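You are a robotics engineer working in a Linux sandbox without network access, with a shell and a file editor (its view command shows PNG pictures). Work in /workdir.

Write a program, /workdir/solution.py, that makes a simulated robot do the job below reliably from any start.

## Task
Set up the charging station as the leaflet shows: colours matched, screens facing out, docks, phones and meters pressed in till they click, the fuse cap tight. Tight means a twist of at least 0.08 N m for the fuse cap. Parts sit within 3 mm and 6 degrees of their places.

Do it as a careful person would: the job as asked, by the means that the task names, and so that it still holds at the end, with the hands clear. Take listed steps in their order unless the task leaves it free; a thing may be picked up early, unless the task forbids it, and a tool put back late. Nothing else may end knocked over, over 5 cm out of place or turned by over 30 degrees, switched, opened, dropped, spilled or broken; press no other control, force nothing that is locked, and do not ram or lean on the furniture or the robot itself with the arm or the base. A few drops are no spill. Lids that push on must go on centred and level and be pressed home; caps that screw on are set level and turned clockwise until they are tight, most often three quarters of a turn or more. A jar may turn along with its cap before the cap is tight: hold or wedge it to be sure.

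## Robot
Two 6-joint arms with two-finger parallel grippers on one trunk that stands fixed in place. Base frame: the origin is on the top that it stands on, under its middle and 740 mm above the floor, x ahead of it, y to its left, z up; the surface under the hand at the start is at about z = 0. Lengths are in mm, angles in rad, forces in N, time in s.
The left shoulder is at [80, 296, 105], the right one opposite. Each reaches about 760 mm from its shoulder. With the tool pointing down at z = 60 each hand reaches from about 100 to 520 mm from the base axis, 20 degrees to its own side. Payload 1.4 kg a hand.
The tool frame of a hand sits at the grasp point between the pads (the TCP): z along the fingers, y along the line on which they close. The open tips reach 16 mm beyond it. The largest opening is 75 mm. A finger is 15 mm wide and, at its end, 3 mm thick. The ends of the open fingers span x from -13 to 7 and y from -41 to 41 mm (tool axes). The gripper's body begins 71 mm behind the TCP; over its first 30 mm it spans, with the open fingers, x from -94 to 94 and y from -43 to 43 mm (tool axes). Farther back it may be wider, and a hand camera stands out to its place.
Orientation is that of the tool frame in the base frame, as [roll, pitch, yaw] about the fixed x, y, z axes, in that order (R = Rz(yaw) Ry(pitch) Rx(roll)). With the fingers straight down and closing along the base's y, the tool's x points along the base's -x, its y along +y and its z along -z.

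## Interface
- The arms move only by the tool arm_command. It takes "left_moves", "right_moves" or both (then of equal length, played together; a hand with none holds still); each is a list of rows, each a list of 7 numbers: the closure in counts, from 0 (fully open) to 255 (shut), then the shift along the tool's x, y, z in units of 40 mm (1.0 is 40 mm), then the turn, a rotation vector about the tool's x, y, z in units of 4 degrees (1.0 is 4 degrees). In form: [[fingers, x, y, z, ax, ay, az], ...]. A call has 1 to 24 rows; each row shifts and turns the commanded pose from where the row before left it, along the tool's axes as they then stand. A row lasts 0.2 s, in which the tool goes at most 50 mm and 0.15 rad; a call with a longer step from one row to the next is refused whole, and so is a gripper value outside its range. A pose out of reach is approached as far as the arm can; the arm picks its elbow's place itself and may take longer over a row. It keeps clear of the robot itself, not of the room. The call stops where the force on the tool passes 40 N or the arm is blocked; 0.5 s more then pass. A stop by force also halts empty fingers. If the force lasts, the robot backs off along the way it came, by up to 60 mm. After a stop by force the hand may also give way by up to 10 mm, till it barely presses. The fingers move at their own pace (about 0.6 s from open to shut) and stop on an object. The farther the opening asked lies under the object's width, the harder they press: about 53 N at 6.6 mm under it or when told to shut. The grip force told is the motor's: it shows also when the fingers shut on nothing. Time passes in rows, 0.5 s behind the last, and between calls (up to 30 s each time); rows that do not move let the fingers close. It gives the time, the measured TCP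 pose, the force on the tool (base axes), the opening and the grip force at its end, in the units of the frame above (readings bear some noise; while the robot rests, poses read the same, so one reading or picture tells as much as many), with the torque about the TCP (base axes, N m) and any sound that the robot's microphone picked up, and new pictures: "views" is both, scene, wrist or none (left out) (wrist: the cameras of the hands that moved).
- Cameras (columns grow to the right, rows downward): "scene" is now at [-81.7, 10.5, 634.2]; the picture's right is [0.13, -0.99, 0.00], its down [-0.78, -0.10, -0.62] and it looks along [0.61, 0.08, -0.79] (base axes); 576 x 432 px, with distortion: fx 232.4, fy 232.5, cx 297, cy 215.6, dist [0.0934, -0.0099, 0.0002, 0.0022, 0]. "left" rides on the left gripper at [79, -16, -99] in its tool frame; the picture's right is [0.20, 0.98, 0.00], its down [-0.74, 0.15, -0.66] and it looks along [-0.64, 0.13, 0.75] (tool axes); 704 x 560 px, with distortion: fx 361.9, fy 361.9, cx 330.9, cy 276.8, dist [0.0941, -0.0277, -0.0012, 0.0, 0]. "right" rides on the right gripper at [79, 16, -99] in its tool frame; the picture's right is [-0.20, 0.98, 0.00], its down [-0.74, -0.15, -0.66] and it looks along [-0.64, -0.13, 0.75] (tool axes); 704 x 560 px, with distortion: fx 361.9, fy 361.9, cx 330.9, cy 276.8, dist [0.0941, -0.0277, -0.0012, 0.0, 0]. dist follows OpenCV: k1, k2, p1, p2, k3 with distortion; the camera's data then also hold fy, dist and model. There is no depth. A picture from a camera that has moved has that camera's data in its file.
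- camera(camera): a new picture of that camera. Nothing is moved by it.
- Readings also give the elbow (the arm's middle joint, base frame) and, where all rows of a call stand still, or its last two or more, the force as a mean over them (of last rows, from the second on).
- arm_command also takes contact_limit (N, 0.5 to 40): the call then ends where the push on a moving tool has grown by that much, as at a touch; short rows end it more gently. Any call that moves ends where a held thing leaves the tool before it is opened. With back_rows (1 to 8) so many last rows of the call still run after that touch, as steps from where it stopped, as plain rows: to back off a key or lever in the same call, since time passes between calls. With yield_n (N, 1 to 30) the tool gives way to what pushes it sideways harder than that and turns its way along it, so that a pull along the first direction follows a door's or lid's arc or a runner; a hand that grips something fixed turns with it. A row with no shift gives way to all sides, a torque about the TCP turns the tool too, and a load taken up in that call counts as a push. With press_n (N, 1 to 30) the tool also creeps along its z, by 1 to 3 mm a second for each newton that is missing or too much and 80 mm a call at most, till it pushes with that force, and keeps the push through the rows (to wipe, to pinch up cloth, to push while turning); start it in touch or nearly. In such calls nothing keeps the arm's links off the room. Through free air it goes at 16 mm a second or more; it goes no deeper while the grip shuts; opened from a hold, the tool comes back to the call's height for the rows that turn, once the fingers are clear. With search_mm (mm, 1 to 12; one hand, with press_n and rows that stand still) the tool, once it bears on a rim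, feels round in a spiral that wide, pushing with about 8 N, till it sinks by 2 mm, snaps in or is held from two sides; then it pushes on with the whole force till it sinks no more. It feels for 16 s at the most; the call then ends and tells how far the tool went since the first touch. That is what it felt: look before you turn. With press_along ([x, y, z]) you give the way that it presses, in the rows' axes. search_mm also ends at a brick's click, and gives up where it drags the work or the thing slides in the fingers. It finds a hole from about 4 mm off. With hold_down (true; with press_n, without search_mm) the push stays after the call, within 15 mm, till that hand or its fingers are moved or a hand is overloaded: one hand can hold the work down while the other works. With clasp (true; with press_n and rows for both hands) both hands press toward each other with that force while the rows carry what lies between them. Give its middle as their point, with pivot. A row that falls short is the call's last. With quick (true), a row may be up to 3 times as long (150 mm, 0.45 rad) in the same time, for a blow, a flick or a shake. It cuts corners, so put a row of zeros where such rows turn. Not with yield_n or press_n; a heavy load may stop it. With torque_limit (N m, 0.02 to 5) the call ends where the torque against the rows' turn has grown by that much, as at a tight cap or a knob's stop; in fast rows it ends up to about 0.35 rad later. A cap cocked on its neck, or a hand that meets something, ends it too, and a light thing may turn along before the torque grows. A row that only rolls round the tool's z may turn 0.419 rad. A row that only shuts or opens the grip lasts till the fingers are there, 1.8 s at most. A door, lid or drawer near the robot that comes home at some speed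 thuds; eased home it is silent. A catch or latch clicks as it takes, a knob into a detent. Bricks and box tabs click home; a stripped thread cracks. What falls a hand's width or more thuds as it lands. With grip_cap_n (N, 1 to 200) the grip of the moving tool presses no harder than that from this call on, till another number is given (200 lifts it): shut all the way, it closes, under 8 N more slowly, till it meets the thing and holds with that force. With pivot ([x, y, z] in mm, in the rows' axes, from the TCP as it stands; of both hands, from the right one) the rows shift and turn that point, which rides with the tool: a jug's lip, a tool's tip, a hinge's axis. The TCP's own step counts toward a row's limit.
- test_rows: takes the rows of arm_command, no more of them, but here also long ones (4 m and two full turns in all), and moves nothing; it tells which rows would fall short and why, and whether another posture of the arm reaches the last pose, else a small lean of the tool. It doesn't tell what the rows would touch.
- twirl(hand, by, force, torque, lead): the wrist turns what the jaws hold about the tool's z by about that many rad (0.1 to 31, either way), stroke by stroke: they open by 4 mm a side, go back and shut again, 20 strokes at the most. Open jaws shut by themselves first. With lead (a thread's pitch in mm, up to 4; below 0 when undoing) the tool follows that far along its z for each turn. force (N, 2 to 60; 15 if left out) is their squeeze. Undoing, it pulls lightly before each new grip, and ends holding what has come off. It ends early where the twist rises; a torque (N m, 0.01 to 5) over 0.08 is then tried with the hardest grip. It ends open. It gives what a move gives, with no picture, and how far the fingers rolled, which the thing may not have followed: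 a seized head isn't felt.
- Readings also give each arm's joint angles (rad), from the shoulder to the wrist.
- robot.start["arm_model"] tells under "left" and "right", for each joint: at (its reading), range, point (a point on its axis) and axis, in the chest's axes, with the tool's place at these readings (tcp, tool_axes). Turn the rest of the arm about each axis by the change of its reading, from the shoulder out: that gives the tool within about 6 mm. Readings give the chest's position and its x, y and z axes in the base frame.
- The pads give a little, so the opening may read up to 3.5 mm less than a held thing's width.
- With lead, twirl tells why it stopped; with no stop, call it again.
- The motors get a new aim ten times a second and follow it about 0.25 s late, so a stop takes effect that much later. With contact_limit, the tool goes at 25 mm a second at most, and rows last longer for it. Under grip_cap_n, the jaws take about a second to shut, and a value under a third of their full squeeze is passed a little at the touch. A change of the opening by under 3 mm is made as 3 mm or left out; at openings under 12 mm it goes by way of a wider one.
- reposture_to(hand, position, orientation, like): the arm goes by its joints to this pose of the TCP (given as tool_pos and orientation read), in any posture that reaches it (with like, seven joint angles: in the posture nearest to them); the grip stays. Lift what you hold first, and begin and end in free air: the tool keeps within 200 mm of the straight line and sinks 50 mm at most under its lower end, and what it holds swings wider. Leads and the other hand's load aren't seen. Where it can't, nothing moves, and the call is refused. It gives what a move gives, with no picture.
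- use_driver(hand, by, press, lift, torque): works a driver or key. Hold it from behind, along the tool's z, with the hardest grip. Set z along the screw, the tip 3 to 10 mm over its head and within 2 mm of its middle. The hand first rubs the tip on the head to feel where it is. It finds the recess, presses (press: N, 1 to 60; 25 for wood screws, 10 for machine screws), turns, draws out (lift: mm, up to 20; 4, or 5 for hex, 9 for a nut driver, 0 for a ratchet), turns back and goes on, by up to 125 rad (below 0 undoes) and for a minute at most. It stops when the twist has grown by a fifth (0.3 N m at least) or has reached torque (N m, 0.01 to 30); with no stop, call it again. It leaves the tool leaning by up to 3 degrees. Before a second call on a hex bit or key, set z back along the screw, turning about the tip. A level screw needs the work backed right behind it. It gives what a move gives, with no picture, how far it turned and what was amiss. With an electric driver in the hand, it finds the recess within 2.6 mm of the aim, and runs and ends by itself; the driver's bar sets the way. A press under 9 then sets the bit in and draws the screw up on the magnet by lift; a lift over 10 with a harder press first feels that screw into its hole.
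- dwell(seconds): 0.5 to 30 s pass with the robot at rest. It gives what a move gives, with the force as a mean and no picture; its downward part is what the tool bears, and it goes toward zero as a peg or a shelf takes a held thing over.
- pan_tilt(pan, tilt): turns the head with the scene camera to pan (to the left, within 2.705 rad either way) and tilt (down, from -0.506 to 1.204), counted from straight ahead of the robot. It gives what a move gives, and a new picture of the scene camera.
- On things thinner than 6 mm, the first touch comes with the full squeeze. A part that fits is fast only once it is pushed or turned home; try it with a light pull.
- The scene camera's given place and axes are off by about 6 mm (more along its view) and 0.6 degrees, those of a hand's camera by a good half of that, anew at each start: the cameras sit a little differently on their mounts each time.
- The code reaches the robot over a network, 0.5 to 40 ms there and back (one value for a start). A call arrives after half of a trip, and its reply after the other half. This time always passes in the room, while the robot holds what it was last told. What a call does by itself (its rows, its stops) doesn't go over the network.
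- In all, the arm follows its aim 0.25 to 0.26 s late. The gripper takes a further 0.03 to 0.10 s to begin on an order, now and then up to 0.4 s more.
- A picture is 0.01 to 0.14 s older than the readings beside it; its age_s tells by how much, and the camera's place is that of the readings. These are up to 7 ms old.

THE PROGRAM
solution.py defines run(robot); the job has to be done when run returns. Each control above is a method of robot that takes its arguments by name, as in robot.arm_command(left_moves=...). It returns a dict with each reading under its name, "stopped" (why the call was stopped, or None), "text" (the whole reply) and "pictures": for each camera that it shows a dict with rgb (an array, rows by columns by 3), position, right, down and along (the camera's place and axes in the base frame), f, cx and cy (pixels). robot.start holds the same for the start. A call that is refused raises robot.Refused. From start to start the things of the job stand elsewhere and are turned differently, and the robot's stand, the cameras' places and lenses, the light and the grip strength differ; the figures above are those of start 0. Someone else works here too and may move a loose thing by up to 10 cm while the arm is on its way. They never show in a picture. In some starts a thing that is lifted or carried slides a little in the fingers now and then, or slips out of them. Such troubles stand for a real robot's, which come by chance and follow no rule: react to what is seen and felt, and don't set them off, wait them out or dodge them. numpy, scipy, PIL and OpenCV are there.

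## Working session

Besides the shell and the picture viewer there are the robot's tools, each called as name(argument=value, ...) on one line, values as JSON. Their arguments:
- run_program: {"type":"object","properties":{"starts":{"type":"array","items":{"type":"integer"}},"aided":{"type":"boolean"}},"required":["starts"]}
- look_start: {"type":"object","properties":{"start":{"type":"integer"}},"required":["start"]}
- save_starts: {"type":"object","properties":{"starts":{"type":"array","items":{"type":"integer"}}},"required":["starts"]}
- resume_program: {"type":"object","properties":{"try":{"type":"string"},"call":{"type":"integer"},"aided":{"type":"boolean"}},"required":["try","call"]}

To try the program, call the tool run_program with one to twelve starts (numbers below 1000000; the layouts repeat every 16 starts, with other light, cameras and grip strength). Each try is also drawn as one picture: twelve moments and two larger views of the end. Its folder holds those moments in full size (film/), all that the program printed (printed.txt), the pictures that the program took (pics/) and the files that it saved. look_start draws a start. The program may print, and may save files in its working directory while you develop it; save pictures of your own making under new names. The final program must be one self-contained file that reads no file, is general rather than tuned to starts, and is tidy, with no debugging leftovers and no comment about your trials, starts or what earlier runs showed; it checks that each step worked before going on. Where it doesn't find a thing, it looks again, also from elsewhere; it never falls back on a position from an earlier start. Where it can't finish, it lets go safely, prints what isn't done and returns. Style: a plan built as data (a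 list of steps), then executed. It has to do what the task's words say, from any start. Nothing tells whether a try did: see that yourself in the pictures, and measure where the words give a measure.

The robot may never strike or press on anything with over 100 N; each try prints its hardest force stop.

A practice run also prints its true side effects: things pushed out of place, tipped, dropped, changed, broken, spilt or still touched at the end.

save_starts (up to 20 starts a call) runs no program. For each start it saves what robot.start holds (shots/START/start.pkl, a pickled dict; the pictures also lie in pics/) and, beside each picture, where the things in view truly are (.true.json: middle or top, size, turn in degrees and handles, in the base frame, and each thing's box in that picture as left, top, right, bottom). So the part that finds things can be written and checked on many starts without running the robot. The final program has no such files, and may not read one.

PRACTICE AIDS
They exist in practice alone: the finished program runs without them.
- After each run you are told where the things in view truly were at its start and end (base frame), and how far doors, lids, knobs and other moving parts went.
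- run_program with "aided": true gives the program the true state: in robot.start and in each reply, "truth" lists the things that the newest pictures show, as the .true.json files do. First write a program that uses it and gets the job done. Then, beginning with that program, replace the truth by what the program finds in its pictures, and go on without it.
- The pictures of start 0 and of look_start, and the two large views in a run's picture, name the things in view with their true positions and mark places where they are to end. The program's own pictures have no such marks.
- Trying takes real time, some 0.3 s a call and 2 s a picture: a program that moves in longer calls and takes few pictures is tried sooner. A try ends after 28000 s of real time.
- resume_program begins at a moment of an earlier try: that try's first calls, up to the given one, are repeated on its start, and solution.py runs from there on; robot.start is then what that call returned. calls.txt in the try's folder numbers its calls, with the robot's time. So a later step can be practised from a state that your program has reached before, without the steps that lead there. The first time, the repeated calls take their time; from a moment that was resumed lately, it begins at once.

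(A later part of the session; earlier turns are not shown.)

```bash
cd /workdir && sed -n 750,900p runs/036_start154/log.txt | grep -v "back rest\|fit red phone" | cut -c1-150
```

```text
 756.2 #426    fit station NO 24 0.92 [-1.12  1.31 -1.74  0.23  0.2   0.03]
 756.2 #426    fit blue phone ok 160 0.97 [ 0.04 -0.03 -0.08 -0.11 -0.57 -1.26]
 756.2 #426    fit yellow phone ok 202 1.00 [ 2.09  0.18 -0.36  0.06 -0.77  0.19]
 757.9 #427     move l 0.3 err [ 0.92 -0.56 -0.29] dq [ 1.  4. -4. -0. -1.  3.] lag [ -1. -21.  19. -13.  13. -13.] 
 759.9 #428     move l 0.13 err [ 1.01 -0.64  0.9 ] dq [ 1.  1. -3. -1. -1.  1.] lag [ -2.  -2.  19. -13.   2. -11.] 
 759.9 #428    fit station NO 44 0.70 [ 0.69 -0.45  1.1  -0.01 -0.26 -0.11]
 759.9 #428    fit yellow phone ok 127 0.99 [-1.54  0.26 -0.97  0.2   0.96  0.01]
 761.2 #429     move l 0.2 err [ 1.08 -0.09  0.59] dq [ 0. -0. -0. -4.  1.  1.] lag [ 0. 17. 16. -9. 10. 10.] 
 762.8 #430     fingers 0 57.6 54.0
 764.8 #431     move l 0.15 err [ 0.16 -0.04 -0.72] dq [-0. -3.  7. -7. -0.  0.] lag [ -1. -14. -23.  22.   0.  -0.] 
 764.8 #431    held True 296 0.92 [-2.26 -0.31  0.06 -0.17  1.73 -0.04]
 764.8 #431    fit station NO 30 0.93 [-1.25  0.43 -0.93  0.14  0.12 -0.08]
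 766.2 #432     move l 0.25 err [ 1.38 -0.01  0.23] dq [-0. -0.  1. -5. -0. -0.] lag [  0.  18. -17.  20.   0.  -0.] 
 770.6 #434     move l 0.7 err [0.09 0.44 0.98] dq [ -4.   6. -14.  10.  -6.  -2.] lag [10. 18. -1.  4. 18. 12.] 
 770.6 #434    held True 494 0.94 [ 1.57 -0.3   0.13 -0.27 -0.92 -0.2 ]
 770.6 #434    fit station NO 16 1.00 [ 0.61  0.76  0.26  0.02 -0.05  0.16]
 770.6 #434   miss [-15.56   0.29  48.42  -0.06  -0.52  -0.34] depth 6.4 F [-2.8  4.  -3.7]
 773.4 #436     move l 0.2 err [ 0.22 -0.07 -0.45] dq [  1.  -7.  15. -12.   2.  -4.] lag [ -7.  32.   0.   0. -13.  -7.] 
 774.8 #437     move l 0.1 err [ 0.97 -1.2   2.17] dq [  0.   2. -10.   4.  -0.   3.] lag [ -6. -26.  26. -16. -11.   7.] 
 774.8 #437    held True 494 0.89 [ 0.04 -0.03  0.15 -0.07 -0.19 -0.03]
 774.8 #437    fit station NO 23 1.00 [ 0.6   0.75  0.25  0.01 -0.05  0.19]
 774.8 #437    fit yellow dock ok 43 0.79 [ 0.35 -0.04 -0.05 -0.56  0.09 -0.23]
 774.8 #437   miss [ 0.86 -1.45 15.11 -0.25 -0.32  0.04] depth 6.4 F [ 3.1 -3.1  1. ]
 774.8 #437       sight [19.  2.  2.] [ 0.95 -1.44  8.7 ]
 774.8 #437       sight [30.  1.  2.] [ 0.95 -1.44 13.7 ]
 776.6 #438     lower [-0.2  -0.27 -1.67] F [-0.7  0.9 -0.9]
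 776.6 #438    held True 494 0.88 [-0.08  0.03  0.01 -0.03  0.01 -0.06]
 776.6 #438    fit station ok 53 0.81 [ 5.29 -1.68  3.82 -0.42 -1.   -0.02]
 776.6 #438    fit yellow dock NO 14 0.21 [-0.4   0.75 -0.05 -1.24 -0.55 -0.25]
 776.6 #438   miss [-4.61  1.67  0.92  1.08  1.62 -0.15] depth 6.4 F [-0.7  0.9 -0.9]
 779.2 #440     move l 0.15 err [-0.59  0.45 -1.12] dq [ 0. -6. 14. -8.  0.  0.] lag [ -2.  31. -29.  22.  -0.  -1.] 
 781.1 #442     move l 0.2 err [-0.39 -0.26  0.67] dq [ 0. -6.  8. -5. -2. -0.] lag [ -6. -19.   8.  -7.  13.  -1.] 
 782.4 #443     move l 0.1 err [ 0.06 -0.11  1.29] dq [ 0. -7.  7. -5. -0. -0.] lag [ -1. -17.   8.  -7.  11.  -0.] 
 782.4 #443    held True 494 0.86 [ 0.15  0.06 -0.06 -0.   -0.03 -0.01]
 782.4 #443    fit station NO 27 0.81 [ 3.87 -1.62  2.68 -0.19 -0.8  -0.3 ]
 782.4 #443    fit yellow dock ok 21 0.67 [-0.01 -0.09 -0.04 -0.36  0.03  0.18]
 782.4 #443   miss [ 4.18 -1.78 18.69 -0.62 -1.14  0.1 ] depth 6.4 F [ 3.8 -4.   0.9]
 783.8 #444     move l 0.1 err [ 1.42 -0.95  1.52] dq [-0. -3.  1. -6. -1. -1.] lag [ -1.  28. -17.  20. -11.  -0.] 
 783.8 #444    held True 494 0.89 [-0.08 -0.    0.04 -0.02  0.01  0.05]
 783.8 #444    fit station NO 23 1.00 [0.21 0.77 0.04 0.05 0.   0.14]
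 783.8 #444    fit yellow dock ok 43 0.79 [ 0.23 -0.01 -0.17 -0.55 -0.1  -0.35]
 783.8 #444   miss [ 0.95 -1.51 15.16 -0.36 -0.32  0.  ] depth 6.4 F [-2.8  2.8 -3.3]
 783.8 #444       sight [19.  3.  2.] [ 1.03 -1.49  8.75]
 783.8 #444       sight [30.  1.  2.] [ 1.03 -1.49 13.75]
 785.6 #445     lower [ 0.08 -0.53 -2.58] F [-0.7 -0.7  0.7]
 785.6 #445    held True 494 0.88 [-0.14  0.    0.07 -0.   -0.01 -0.06]
 785.6 #445    fit station ok 54 0.85 [ 5.83 -2.02  3.53 -0.45 -1.07 -0.15]
 785.6 #445    fit yellow dock NO 14 0.21 [-0.29  0.77 -0.03 -1.28 -0.52 -0.33]
 785.6 #445   miss [-4.94  2.04  0.01  1.09  1.84 -0.  ] depth 6.4 F [-0.7 -0.7  0.7]
 788.1 #447     move l 0.15 err [-0.4   0.38 -0.04] dq [-0. -2.  3. -1. -0. -0.] lag [ -0.  27. -19.  15.  -0.  -0.] 
 790.0 #449     move l 0.2 err [-0.49 -0.33  0.96] dq [-0. -7.  8. -5. -2.  0.] lag [  0. -17.   7.  -7.  14. -11.] 
 791.3 #450     move l 0.1 err [-1.    0.05 -1.13] dq [-0.  1.  1.  2. -2.  1.] lag [  1. -26.  15. -14.  14.  -1.] 
 791.3 #450    held True 494 0.87 [ 0.09  0.02  0.03  0.01 -0.1  -0.07]
 791.3 #450    fit station NO 38 0.82 [ 3.74 -1.36  2.42 -0.27 -0.71 -0.15]
 791.3 #450    fit yellow dock ok 29 0.72 [ 0.02 -0.03 -0.13 -0.53 -0.   -0.19]
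 791.3 #450   miss [ 4.   -1.71 15.84 -0.31 -0.79 -0.02] depth 6.4 F [ 3.7 -3.3  0.8]
 792.8 #451     move l 0.1 err [ 0.22 -0.03  0.44] dq [-0. -3.  3. -2.  1.  4.] lag [ -1.   1.  13.  16. -13.   7.] 
 792.8 #451    held True 496 0.89 [-0.08 -0.05  0.08 -0.03 -0.07  0.08]
 792.8 #451    fit station NO 25 1.00 [-0.19  1.05 -0.3   0.13  0.06  0.12]
 792.8 #451    fit yellow dock ok 43 0.88 [ 0.22  0.   -0.27 -0.49  0.13 -0.25]
 792.8 #451   miss [ 0.05 -1.03 14.43 -0.28 -0.26  0.25] depth 6.4 F [ 1.7 -2.1  0.4]
 792.8 #451       sight [17.  4. -1.] [ 1.63 -1.01  8.02]
 794.1 #452       sight [17. -6. -1.] [-0.92  1.11  7.22]
 795.0 #453       sight [17. -1. -1.] [ 0.59 -0.11  7.74]
 795.0 #453       sight [28. -2. -1.] [ 0.59 -0.11 12.74]
 796.6 #454     lower [ 0.47  0.19 -0.87] F [ 0.3  0.1 -0.6]
 796.6 #454    held True 494 0.88 [-0.03  0.05 -0.03  0.03  0.03 -0.02]
 796.6 #454    fit station ok 55 0.85 [ 5.87 -1.63  3.54 -0.39 -1.07 -0.11]
 796.6 #454    fit yellow dock NO 13 0.46 [ 0.05  0.99 -0.26 -1.23 -0.41  0.13]
 796.6 #454   miss [-6.11  2.39  1.61  1.03  1.73  0.21] depth 6.4 F [ 0.3  0.1 -0.6]
 799.1 #456     move l 0.15 err [ 0.16 -0.02 -0.56] dq [ -0.  -7.  15. -11.  -0.  -0.] lag [  1.  32. -31.  26.   0.  -0.] 
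 801.0 #458     move l 0.2 err [-0.51  0.48 -3.15] dq [ 0.  6.  1.  0.  1. -1.] lag [ -6. -31.  14. -12.  11. -10.] 
 802.5 #459     move l 0.1 err [-0.89  0.72 -0.08] dq [  0.  12. -21.  19.   1.  -0.] lag [ -2. -37.  37. -31.  -0.  -1.] 
 802.5 #459    held True 494 0.86 [ 0.13  0.03 -0.04  0.01 -0.02  0.03]
 802.5 #459    fit station NO 35 0.86 [ 4.59 -0.94  2.04 -0.21 -0.77 -0.12]
 802.5 #459    fit yellow dock ok 26 0.73 [ 0.05  0.06 -0.02 -0.34  0.01 -0.15]
 802.5 #459   miss [ 4.   -0.77 16.61  0.07 -0.58  0.04] depth 6.4 F [ 3.8 -3.4  1.9]
 804.0 #460     move l 0.1 err [ 0.14  0.12 -0.54] dq [-0. -4.  9. -7.  1.  3.] lag [ -1. -20.   6.  -6. -13.   7.] 
 804.0 #460    held True 495 0.91 [-0.1  -0.05  0.05 -0.03 -0.01  0.02]
 804.0 #460    fit station NO 26 1.00 [ 0.04  0.6  -0.04  0.03  0.03  0.12]
 804.0 #460    fit yellow dock ok 42 0.93 [ 0.33  0.02 -0.31 -0.59 -0.05 -0.33]
 804.0 #460   miss [-0.2  -0.23 13.05 -0.14 -0.13  0.23] depth 6.4 F [ 3.  -3.1  0.5]
 804.0 #460       sight [16. -6.  5.] [-1.63 -0.21  6.67]
 805.3 #461       sight [15.  4. -0.] [ 1.51 -1.13  7.39]
 806.2 #462       sight [15.  3. -0.] [ 1.42 -1.03  7.36]
 807.1 #463       sight [15. -4. -1.] [-0.46  0.54  6.68]
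 808.1 #464       sight [15.  4.  0.] [ 1.47 -1.18  7.26]
 809.0 #465       sight [15.  2. -0.] [ 1.19 -0.89  7.18]
 809.0 #465       sight [26.  1. -0.] [ 1.19 -0.89 12.18]
 810.6 #466     lower [ 0.78 -0.4  -0.74] F [-1.2  0.8  1.6]
 810.6 #466    held True 494 0.86 [ 0.    0.04 -0.11  0.01  0.13  0.03]
 810.6 #466    fit station NO 28 1.00 [-0.65  0.25 -0.47 -0.02  0.17  0.13]
 810.6 #466    fit yellow dock ok 20 0.95 [-0.02  0.13 -0.26  0.2   0.58  0.11]
 810.6 #466   miss [ 2.44 -0.3   6.56  0.35  0.04  0.36] depth 6.4 F [-1.2  0.8  1.6]
 814.2 #467     wiggle 4.0 [ 2.33 -3.21  0.16] F [-0.6 -0.3  1.1] 
 814.2 #467    held True 494 0.90 [-0.04  0.06 -0.02  0.04  0.07 -0.17]
 814.2 #467    fit station NO 31 0.94 [ 0.86  2.77 -0.32  0.27  0.04  0.31]
 814.2 #467    fit yellow dock ok 25 0.88 [ 0.07  0.18 -0.19 -0.22  0.15  0.08]
 814.2 #467   miss [ 3.56 -6.04  6.72 -0.71  0.01 -0.15] depth 6.4 F [-0.6 -0.3  1.1]
 816.8 #469     move l 0.15 err [-1.47 -0.11  0.37] dq [ 2. -7.  9. -3. -0. -0.] lag [ -2.  31. -25.  17.   0.  -0.] 
 818.7 #471     move l 0.2 err [ 0.11  0.61 -0.25] dq [-3.  2. -3.  2. -6. -8.] lag [ -3. -27.  19.  13.  17.  -2.] 
 820.2 #472     move l 0.1 err [ 0.75 -0.24 -0.6 ] dq [ -1.  -4.  10. -10.  -1.   1.] lag [  7. -20.   6.  -2.  12.   9.] 
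 820.2 #472    held True 496 0.89 [-0.1  -0.04  0.13 -0.01 -0.08  0.13]
 820.2 #472    fit station NO 24 1.00 [ 0.15 -0.63  0.1  -0.15 -0.    0.09]
 820.2 #472    fit yellow dock ok 41 0.88 [ 0.04 -0.08  0.   -0.35 -0.31 -0.29]
 820.2 #472   miss [ 1.37  2.14 11.82  0.08 -0.1   0.36] depth 6.4 F [ 3.2 -2.   0.3]
 820.2 #472       sight [11.  0. -6.] [1.44 0.97 5.4 ]
 821.5 #473       sight [ 9. -1.  6.] [-0.72 -1.35  3.92]
 822.5 #474       sight [ 9. -0.  4.] [-0.47 -1.1   3.73]
 823.4 #475       sight [ 8. -0. -2.] [0.52 0.25 3.91]
 823.4 #475       sight [20. -2. -2.] [0.52 0.25 8.91]
 825.0 #476     lower [ 0.13  0.27 -1.38] F [-0.2  0.1 -0.4]
 825.0 #476    held True 494 0.87 [-0.03  0.01 -0.07 -0.    0.09 -0.04]
 825.0 #476    fit station ok 48 0.88 [ 5.14 -1.61  3.29 -0.43 -0.92  0.04]
```

```bash
cd /workdir && cat src/65_bench.py src/70_worker.py
```

```text
# ---------------------------------------------------------------- keeping track of the bench

SLOT_PLAY = {"phone": spread((0.8, 0.8, 0.3), (0.7, 2, 1)), "rest": spread((0.8, 0.8, 0.3), (0.7, 2.5, 1)),
             "meter": spread((1.2, 1.2, 0.5), (5, 5, 4)), "fuse": spread((0.6, 0.6, 0.3), (3, 3, 0.1))}
SNUG = spread((0.25, 0.25, 0.6), (0.4, 0.8, 0.5))
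GRIP_PLAY, GRIP_CREEP = spread((1.2, 0.7, 1.2), (1.2, 2, 1.5)), spread((0.3, 0.15, 0.3), (0.2, 0.5, 0.25))
GRIP_SINK, GRIP_SLIDE = spread((2, 0.7, 4), (1.2, 2, 1.5)), spread((4, 1, 4), (2, 8, 3))
SLIDES = (0, 8, 16, 24, 32)
# How many edge points a fit needs, and which share of them has to be found.
ENOUGH = {"station": [(45, 0.8)], "rack": [(18, 0.8)], "leaflet": [(60, 0.5)], "rest": [(20, 0.65), (70, 0.55)]}


def level_doubt(mm, yaw, lean=0.7):
    """The doubt of something that stands about level on the bench."""
    return spread((mm, mm, 0.7 + lean / 2), (lean, lean, yaw))


class Bench:
    """The things of the job and their seats, found and followed in pictures."""

    def __init__(self, robot):
        self.robot, self.arms = robot, [Arm(robot, side) for side in ("left", "right")]
        self.station, self.leaflet = Thing("station", "station", STATION), Thing("leaflet", "leaflet", LEAFLET)
        self.racks = {kind: Thing(kind + " rack", "rack", rack_shape(kind)) for kind in RACKS}
        self.fuse, self.cap = Thing("fuse", "fuse", FUSE), Thing("fuse cap", "cap", CAP)
        self.rests = [Thing("back rest", "rest", REST) for _ in BAYS]
        self.meters = [Thing("meter", "meter", METER) for _ in BAYS]
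        self.docks = {bay: Thing(bay + " dock", "dock", dock_shape(bay)) for bay in BAYS}
        self.phones = {bay: Thing(bay + " phone", "phone", phone_shape(bay)) for bay in BAYS}
        stock = {"phone": self.phones.values(), "rest": self.rests, "meter": [*self.meters, self.fuse]}
        self.things = [self.station, self.leaflet, *self.racks.values(), self.cap, *self.docks.values(),
                       *itertools.chain(*stock.values())]
        self.slots = {}
        for kind, parts in stock.items():
            (_, _, top), feet = RACKS[kind]
            for part, foot in zip(parts, feet):
                part.seat = Seat(self.racks[kind], pose(foot), top - foot[2], SLOT_PLAY[part.kind])
                self.slots.setdefault(part.kind, []).append(part.seat)
        self.seats = {
            "fuse": Seat(self.station, pose((*HOLDER, -4)), 13.5, spread(0.3, (1.5, 1.5, 0.1)), home=True, drop=8.4),
            "cap": Seat(self.station, pose((*HOLDER, 6.5)), 13.5, spread((0.3, 0.3, 2), (1, 1, 0.1)),
                        home=True, mouth=3.5)}
        for bay, y in BAYS.items():
            for kind, depth in (("rest", 20), ("dock", 8.5), ("meter", 10)):
                self.seats[kind, bay] = Seat(self.station, pose((HOLES[kind][0], y, -depth)), depth, SNUG,
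                                             home=True, clicks=kind != "rest")
            self.seats["phone", bay] = Seat(self.docks[bay], pose((10, 0, 20.1)), 6.4, SNUG, home=True, clicks=True)
        self.survey, self.unsure, self.missing = Survey(self.arms, self.things), {self.racks["phone"]}, set()
        self.setbacks = {arm: [] for arm in self.arms}

    def other(self, arm):
        return self.arms[arm is self.arms[0]]

    def room(self, arm, other_parked=True):
        other = self.other(arm)
        other_hand = other.chain.forward(other.parked if other_parked else other.angles)[0][0]
        return Room(arm, other_hand, self.things, self.survey)

    def parts_in(self, base):
        return [part for part in self.things if part.seat and part.seat.base is base]

    def occupant(self, seat):
        return next((part for part in self.things if seat.same(part.seat)), None)

    def put(self, thing, T, cov):
        """Notes that a thing lies on the bench at T, with all that is in it. cov goes by the bench's axes."""
        A = carry_over(pose(R=T[:3, :3]))
        self.survey.put(thing, T, A @ cov @ A.T)
        for part in self.parts_in(thing):
            self.seat(part, part.seat)
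        if thing.kind in HANDLING:
            sunk = STATION_TOP - apply(T, thing.corners)[:, 2].min()
            thing.seat = Seat(None, T, sunk if 0 < sunk < 15 else 0.0)

    def suspect(self, part, spot):
        """Notes that a loose part lies near a spot, in a way that is not known."""
        self.put(part, flat_pose(*spot), level_doubt(8, 0.1, 1.5))
        self.unsure.add(part)

    def seat(self, part, seat):
        part.seat = seat
        self.survey.put(part, shifted(seat.T, -seat.drop * Z), seat.play, seat.base)

    def others(self, thing):
        return [(other.shape, other.T, min(1.5 + self.survey.sway(other, thing) / 2, 6)) for other in self.things
                if other is not thing and other.T is not None]

    def see(self, view, thing):
        """Looks for a thing where it is believed to be, and learns from it if it is there."""
        if thing.T is None:
            return False
        doubt = self.survey.doubt(view, thing)
        fit = Fit(view, thing.shape, thing.T, 2 * doubt + 4 * thing.roughness, self.others(thing))
        if np.trace(doubt[:3, :3]) > 30 and fit.support > 0.5:
            fit = Fit(view, thing.shape, fit.T, 0.2 * doubt + 4 * thing.roughness, self.others(thing))
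        return self.accept(view, thing, fit)

    def track(self, view, base):
        """Looks at a dock or a rack, or else at what stands in it. A rack is light and may have been dragged along."""
        for things in ([base], self.parts_in(base)):
            if sum(self.see(view, thing) for thing in things):
                return
            if base.kind == "rack":
                saved = self.survey.save()
                self.put(base, base.T, level_doubt(5, 2))
                if sum(self.see(view, thing) for thing in things):
                    return
                self.survey.restore(saved)

    def accept(self, view, thing, fit):
        good = any(fit.count >= count and fit.support >= support
                   for count, support in ENOUGH.get(thing.kind, [(20, 0.65)]))
        if good:
            self.survey.learn(view, thing, fit)
        return good

    def head_view(self, pan=0.12, tilt=1.0):
        return self.survey.view(self.robot.pan_tilt(pan=pan, tilt=tilt)["pictures"]["scene"])

    def hand_view(self, arm):
        """A view from the hand (its last move may have taken one), set right by the station or what stands in it."""
        if arm.side not in (arm.reply.get("pictures") or {}):
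            arm.reply = {**arm.reply, "pictures": self.robot.camera(camera=arm.side)["pictures"]}
        view = self.survey.view(arm.reply["pictures"][arm.side], arm)
        if arm.held:
            self.see_held(view)
        view.shows_station = self.see(view, self.station)
        for part in self.things if not view.shows_station else ():
            if at_home(part) and part.kind in ("phone", "rest", "meter"):
                self.see(view, part)
        return view

    def see_held(self, view):
        """Measures how the part sits in the hand. What was known of that is kept, unless the part has plainly slid."""
        arm, shape = view.arm, view.arm.held.shape
        tool, back = view.T @ inv(arm.mount), carry_over(inv(pose(PINCH)) @ arm.in_hand)
        snug, sunk, loose, creep = (back @ play @ back.T for play in (GRIP_PLAY, GRIP_SINK, GRIP_SLIDE, GRIP_CREEP))
        arm.hold_doubt = snug if arm.hold_doubt is None else arm.hold_doubt + creep
        held, view.blinds = view.blinds[1:], view.blinds[:1]
        others = [(thing.shape, thing.T, 1.0) for thing in self.things if thing.T is not None]
        fit = first = Fit(view, shape, tool @ arm.in_hand, snug, others)
        in_full_view = first.count > 0.6 * Edges(view, shape, first.T, (), 2.5).count
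        down = unit(tool[:3, 1] * tool[2, 1] - Z)
        for slide in SLIDES if first.support < 0.8 else ():
            rival = Fit(view, shape, shifted(first.guess, slide * down), loose if in_full_view else sunk, others)
            if rival.support > max(first.support + 0.08, fit.support) and rival.found > 1.1 * first.found + 3:
                fit = rival
            if fit.support > 0.66:
                break
        if fit.count < 15 or fit.support < (0.64 if fit.count < 200 else 0.55):
            view.blinds += held
            return
        if norm(gap(first.guess, fit.guess)) > 1:
            arm.in_hand, arm.hold_doubt = inv(tool) @ fit.guess, loose
        soften = np.linalg.inv(np.eye(6) + fit.info @ arm.held.roughness)
        pull = soften @ (fit.info + fit.prior) @ gap(fit.guess, fit.T)
        steady, slid = (np.linalg.inv(soften @ fit.info + prior)
                        for prior in (np.linalg.inv(arm.hold_doubt), fit.prior))
        arm.hold_doubt = slid if pull @ (slid - steady) @ pull > 14 else steady
        arm.in_hand = arm.in_hand @ step(arm.hold_doubt @ pull)
        self.survey.locate(view)

    def mount_camera(self, arm):
        """Finds where the camera sits on the hand, from the fingers in its picture."""
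        view = View(arm.reply["pictures"][arm.side], arm.gains)
        view.T, view.blinds = arm.nominal_mount, [(PALM, np.eye(4), 0)]
        A = carry_over(inv(view.T))
        fit = Fit(view, finger_shape(round(arm.opening)), np.eye(4), A @ spread((2, 2, 4), 0.3) @ A.T)
        if fit.support > arm.mount_support:
            arm.mount, arm.mount_support = inv(fit.T) @ arm.nominal_mount, fit.support

    def spot_station(self, view):
        """Finds the station in a view that may be far off, first by its coloured labels."""
        known = self.station.T is not None
        matches = (shake_sketch(view, station_sketch(), self.station.T, self.survey.doubt(view, self.station)) if known
                   else spot_sketch(view, station_sketch(), STATION_TOP, (-8, 0, 8)))
        for T in matches[:3]:
            if not known:
                self.survey.put(self.station, T, spread((40, 40, 0.3), (0.1, 0.1, 5)))
            doubt = self.survey.doubt(view, self.station) + known * spread(4, 2)
            for shape, share in ((LABELS, 0.4), (STATION, 0.15), (STATION, 0.05), (STATION, 0.02)):
                fit = Fit(view, shape, T, doubt * share, self.others(self.station))
                T = fit.T
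            if self.accept(view, self.station, fit):
                return True
        if not known:
            self.station.T = None
        return False

    def spot_rack(self, view, rack):
        """Finds a rack afresh. A match from the head that its edges do not confirm is kept for a closer look."""
        kind, saved = rack.name.split()[0], self.survey.save()
        feet = [part.seat.offset[:3, 3] for part in self.parts_in(rack) if part.kind == kind]
        around = None if rack.T is None else rack.T[:3, 3]
        matches = spot_sketch(view, rack_sketch(kind, feet), MAT, range(-40, 41, 10), around)
        for T in matches:
            self.put(rack, T, level_doubt(12, 4))
            if self.see(view, rack):
                return True
        self.survey.restore(saved)
        if matches and not view.arm:
            self.put(rack, matches[0], level_doubt(12, 4))
        return False

    def blobs(self, view, part):
        """Spots on the bench, then on the station, where a view shows what may be the part, the likeliest first."""
        known = [(apply(thing.T, solid.points), 9) for thing in self.things[2:]
                 if thing.T is not None and thing is not part and thing.kind not in ("dock", "rest")
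                 for solid in thing.shape.solids]
        known.append((apply(self.leaflet.T, [(x, y, z) for x, z in ((14, 23), (160, 258)) for y in (-213, 213)]), 0))
        station = [(apply(self.station.T, solid.points), 4) for solid in STATION.solids]
        look, size = ("dark", 23) if part.kind == "cap" else (part.name.split()[0], 38)
        spots = [spot - 13 * Z for spot in spot_blobs(view, look, size, BENCH_TOP + 13, known + station)
                 if -600 < spot[1] - self.station.T[1, 3] < 500]
        if part.kind == "dock":
            known.append((apply(self.station.T, label(look).points), 3))
            spots += [spot - 13 * Z for spot in spot_blobs(view, look, size, STATION_TOP + 13, known)
                      if depth_in(apply(inv(self.station.T), spot), *self.station.blocks[0]) < 25]
        return spots

    def identify(self, view, part, spot):
        """Fits a loose part to a blob: lying flat on any of its faces or in a hole or, failing that, propped up."""
        self.suspect(part, spot)
        if part.kind == "cap":
            fit = Fit(view, part.shape, part.T, self.survey.doubt(view, part), self.others(part))
            return fit.support > 0.75 and fit.seen > 0.4 and self.accept(view, part, fit)
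        for lean in (3, 16):
            fit = self.best_way(view, part, spot, self.survey.doubt(view, part) + level_doubt(0, 14, lean))
            if fit:
                face = face_of(fit.T)
                ground = np.r_[apply(fit.T, part.middle)[:2], spot[2]]
                level = resting(part, face, ground, yaw_of(fit.T[:3, :3] @ face.T))
                flat = lean < 5 and abs(level - fit.T)[2, 3] < 4
                self.put(part, level if flat else fit.T, level_doubt(7, 5, lean))
                return self.accept(view, part, fit)
        return False

    def best_way(self, view, part, spot, doubt):
        """The fit of the way that a part lies at a spot, if one way is best: clearly, or in view after view."""
        others, bay = self.others(part), part.name.split()[0]
        alike = [(Shape([label(bay)]), self.station.T, 1.5), (self.phones[bay].shape, self.phones[bay].T, 1.5)]
        patch = Patch(view, spot, 42, bay, others, [thing for thing in alike if thing[1] is not None])

        def rated(T, share):
            A = carry_over(inv(part.T) @ T)
            fit = Fit(view, part.shape, T, share * A @ doubt @ A.T, others)
            return patch.misfit(part.shape, fit.T) + 0.2 * (1 - fit.support), fit

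        ways = [rated(resting(part, face, spot, yaw), 1) for face in FACES for yaw in np.radians(range(0, 360, 30))]
        holes = [self.seats["dock", other].loosely().T for other in BAYS]
        ways += [rated(T, 0.02) for T in holes if norm(T[:3, 3] - spot) < 35]
        ways.sort(key=lambda way: way[0])
        ways = sorted(ways + [rated(fit.T, 0.3) for _, fit in ways[:10]], key=lambda way: way[0])
        misfit, best = ways[0]
        if misfit > 0.22 or best.support < 0.72 or best.seen < 0.15:
            return None
        rival = min(other for other, fit in ways if norm(gap(best.T, fit.T)[3:]) > 0.5)
        backing = sum(norm(gap(best.T, T) / np.repeat([10, 0.3], 3)) < 1 for T in part.hunches)
        part.hunches.append(best.T)
        return best if misfit < rival - 0.035 or backing >= 3 else None

    def sort_phones(self, view):
        """Tells by their colours which phone stands in which slot of the rack. Says whether the view left no doubt."""
        bays = [bay for bay, phone in self.phones.items() if phone in self.parts_in(self.racks["phone"])]
        seats, each = [self.phones[bay].seat for bay in bays], range(len(bays))
        rim = [(x, y, z) for x, z in ((0, 124), (-5, 122)) for y in range(-20, 21, 4)]
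        pixels = [view.project(apply(seat.T, rim))[None] for seat in seats]
        shares = np.array([[view.sample(uv, colour_maps(view)[bay]).mean() for uv in pixels] for bay in bays])
        scores = shares + 0.04 * np.eye(len(bays))
        order = max(itertools.permutations(each), key=lambda slots: scores[each, slots].sum())
        for bay, slot in zip(bays, order):
            self.seat(self.phones[bay], seats[slot])
        return shares[each, order].min() > 0.25


# ---------------------------------------------------------------- moving about and looking

PATROL = [(x, y, -25) for x, ys in ((-130, (300, 100, -100, -300)), (90, (-320, -100, 100, 320))) for y in ys]


class Worker(Bench):
    """Moves the arms about the bench and finds what is not where it was believed to be."""

    def travel(self, arm, goal, opening=None, look=False):
        """Takes a hand through free air to joint angles, with the other one out of the way."""
        other = self.other(arm)
        if travel(other.angles, other.parked) > 60:
            self.park(other)
        self.move(arm, goal, opening, look)

    def move(self, arm, goal, opening=None, look=False):
        room, load = self.room(arm, other_parked=False), (arm.held, arm.in_hand) if arm.held else None
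        if room.clearance(arm.angles, arm.opening, load)[0] < FREE - 5:
            way = room.way_out(arm.tool, arm.opening, load, least=-30) or [shifted(arm.tool, 30 * Z)]
            if not arm.comes_free(way[-1], 0.25, 10):
                arm.settle()
                raise Trouble("the hand is caught")
        arm.settle()
        path = room.path(arm.angles, goal, max(arm.opening, opening or 0), load)
        if path is None:
            raise Trouble("there is no free way for the hand")
        if arm.follow(path, 0.7 if load else 1.0, opening=opening, look=look):
            raise Trouble("the arm was stopped on its way")

    def park(self, arm):
        self.move(arm, arm.parked)

    def viewpoint(self, point, distance, arms, taken):
        """The best place (arm, joint angles, eye) from which a hand sees a point, away from those taken."""
        places, spots = [], point + 12 * np.r_[np.eye(3), -np.eye(3)[:2]]
        screens = [(solid, inv(thing.T)) for thing in self.things
                   if thing.T is not None and norm(apply(thing.T, thing.middle) - point) > 20
                   for solid in thing.shape.solids if thing.T[2, 3] + solid.points[:, 2].max() > point[2] + 5]
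        ways = np.array(list(itertools.product((-50, -25, 0, 25, 50), range(0, 61, 12), range(-100, 101, 25),
                                               (1, 1.3, 1.7))))
        for arm in arms:
            reach = point - arm.chain.points[0]
            bearing = np.degrees(np.arctan2(reach[1], reach[0]))
            T = np.array([pose(point, tool_axes(bearing + turn, tilt) @ rot(Z, np.radians(roll)))
                          @ pose(-far * distance * Z) for turn, tilt, roll, far in ways])
            (q, margin), eyes = arm.solve(T), (T @ arm.mount)[:, :3, 3]
            fine = (margin > 0.08) & np.all([norm(eyes - eye) > 80 for eye in taken], 0)
            if fine.any():
                fine[fine] = self.room(arm).clearance(q[fine], WIDEST) > 28
            slant = np.degrees(np.arccos(unit(eyes - point)[:, 2]))
            cost = 2 * ways[:, 3] + ((slant - 38) / 30) ** 2 + abs(ways[:, 2]) / 150 + abs(ways[:, 0]) / 100
            cost += norm(reach) / 150 + travel(arm.angles, q) / 1500
            hidden = np.zeros((len(spots), len(T)), bool)
            for (solid, back), (k, spot) in itertools.product(screens, enumerate(spots)):
                hidden[k] |= solid.hides(apply(back, spot), apply(back, eyes))
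            places += zip((cost + 5 * hidden.mean(0))[fine], itertools.repeat(arm), q[fine], eyes[fine])
        return min(places, key=lambda place: place[0])[1:] if places else None

    def views_of(self, target, distance, count, arms=None):
        """Up to count views from different sides of a point, or of a thing where it is believed to be at the time."""
        taken = []
        for _ in range(count):
            point = apply(target.T, target.middle) if isinstance(target, Thing) else target
            place = self.viewpoint(point, distance, arms or self.arms, taken)
            if place is None:
                return
            arm, angles, eye = place
            taken.append(eye)
            try:
                self.travel(arm, angles, WIDEST, look=True)
            except Trouble:
                continue
            self.mount_camera(arm)
            yield self.hand_view(arm)

    def head_views(self):
        """Views of the whole bench, with the arms out of the way in one manner after another."""
        for swing, pan, tilt in ((0, 0.12, 1.0), (-0.45, 0.3, 1.1), (0.5, -0.1, 0.9)):
            for arm in self.arms:
                goal = arm.parked + swing * np.eye(6)[0] * (1 if arm.side == "left" else -0.4)
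                if travel(arm.angles, goal) > 60:
                    self.move(arm, goal) if self.station.T is not None else arm.follow(goal, look=True)
            yield self.head_view(pan, tilt)

    def survey_bench(self):
        """Lifts the hands out of the way and finds the station, the racks and the loose parts."""
        for arm in self.arms:
            arm.follow(np.r_[arm.line(pose(arm.tool[:3, 3] + (-10, 0, 75), tool_axes(0, 25))), [arm.parked]], look=True)
            self.mount_camera(arm)
        for view in self.head_views():
            if self.station.T is None:
                if not self.spot_station(view):
                    continue
                behind = self.station.T @ pose((145, -15, -36))
                self.survey.put(self.leaflet, behind, spread((4, 45, 1), (0.3, 1, 1)), self.station)
                self.see(view, self.leaflet)
            self.see(view, self.station)
            for rack in self.racks.values():
                if rack.T is None:
                    self.spot_rack(view, rack)
            if self.racks["phone"].T is not None:
                self.sort_phones(view)
            for part in (*self.docks.values(), self.cap):
                for spot in self.blobs(view, part)[:1] if part.T is None else []:
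                    self.suspect(part, spot)
            if all(thing.T is not None for thing in self.things):
                break
        if self.station.T is None:
            raise Trouble("the station was not found")

    def calibrate(self, arm):
        """Lets a hand look at the station until its errors are known."""
        good = 0
        for view in self.views_of(apply(self.station.T, (0, 40 if arm.side == "left" else -70, 0)), 170, 5, [arm]):
            good += view.shows_station or self.spot_station(view)
            self.glance(view)
            if good == 2:
                return
        raise Trouble(f"the {arm.side} hand did not find the station")

    def glance(self, view):
        """Learns from the racks and loose parts that happen to show."""
        for thing in self.things[2:]:
            on_bench = thing.T is not None and not (thing.seat and thing.seat.base)
            if on_bench and thing not in self.unsure and view.shows(thing):
                self.see(view, thing)

    def in_doubt(self, part):
        return part.T is None or part in self.unsure or self.survey.sway(part, self.station) > 3.5

    def make_sure(self, parts):
        """Looks at those of the parts whose places are in doubt, and at such loose things as may be in the way."""
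        for part in filter(self.in_doubt, parts):
            self.find(part)
        for other in (*self.docks.values(), self.cap):
            if other.T is not None and other not in self.missing and self.in_doubt(other):
                if any(norm((other.T - part.T)[:3, 3]) < 70 for part in parts):
                    any(self.recognise(view, other) for view in self.views_of(other, 95, 2))

    def find(self, part):
        """Looks at a part from near by, and searches for it if it is not there."""
        for _ in itertools.chain([part] * (part.T is not None), self.search(part)):
            if any(self.recognise(view, part) for view in self.views_of(part, 95, 3)):
                return
        raise Missing(part)

    def recognise(self, view, part):
        """Whether a view shows a part, where it is believed to be or not far from there."""
        base = part.seat.base
        if base and base.kind == "rack":
            found = (self.see_in_rack(view, part) or self.see_askew(view, part)
                     or self.spot_rack(view, base) and self.see_in_rack(view, part))
        elif part not in self.unsure and self.see(view, part):
            found = True
        elif base or part.kind not in LOOSE:
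            found = self.see_askew(view, part)
        else:
            away = lambda spot: norm((spot - part.T[:3, 3])[:2])
            near = sorted([spot for spot in self.blobs(view, part) if away(spot) < 140][:2], key=away)
            found = any(self.identify(view, part, spot) for spot in near)
            if near and not found:
                self.suspect(part, near[0])
        if found:
            self.unsure.discard(part)
        return found

    def see_askew(self, view, part):
        """Looks for a part that may lean in its seat. A meter can lean a long way."""
        saved = self.survey.save()
        for lean in (3, 16) if part.kind == "meter" else (3,):
            self.survey.put(part, part.T, spread(3, (lean, 1.5 + lean / 2, 3)), part.seat.base)
            if self.see(view, part):
                return True
            self.survey.restore(saved)
        return False

    def see_in_rack(self, view, part):
        rack = part.seat.base
        if self.see(view, rack) and rack in self.unsure and self.sort_phones(view):
            self.unsure.discard(rack)
        for other in self.parts_in(rack):
            if other is not part:
                self.see(view, other)
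        return self.see(view, part)

    def search(self, part):
        """Looks over the bench with the head, then with the hands. Yields whenever the part has a new likely place."""
        base, tried = part.seat.base if part.seat else None, []
        if base is None and part.kind not in LOOSE or base and base.kind != "rack":
            return
        patrol = (view for spot in PATROL for view in self.views_of(apply(self.station.T, spot), 150, 1))
        for view in itertools.chain(self.head_views(), patrol):
            if not view.arm:
                self.see(view, self.station)
            if base:
                if (self.spot_rack(view, base) or not view.arm) and part.T is not None:
                    yield part
                continue
            for spot in self.blobs(view, part)[:2]:
                if all(norm(spot - other) > 30 for other in tried):
                    tried.append(spot)
                    self.suspect(part, spot)
                    yield part
```

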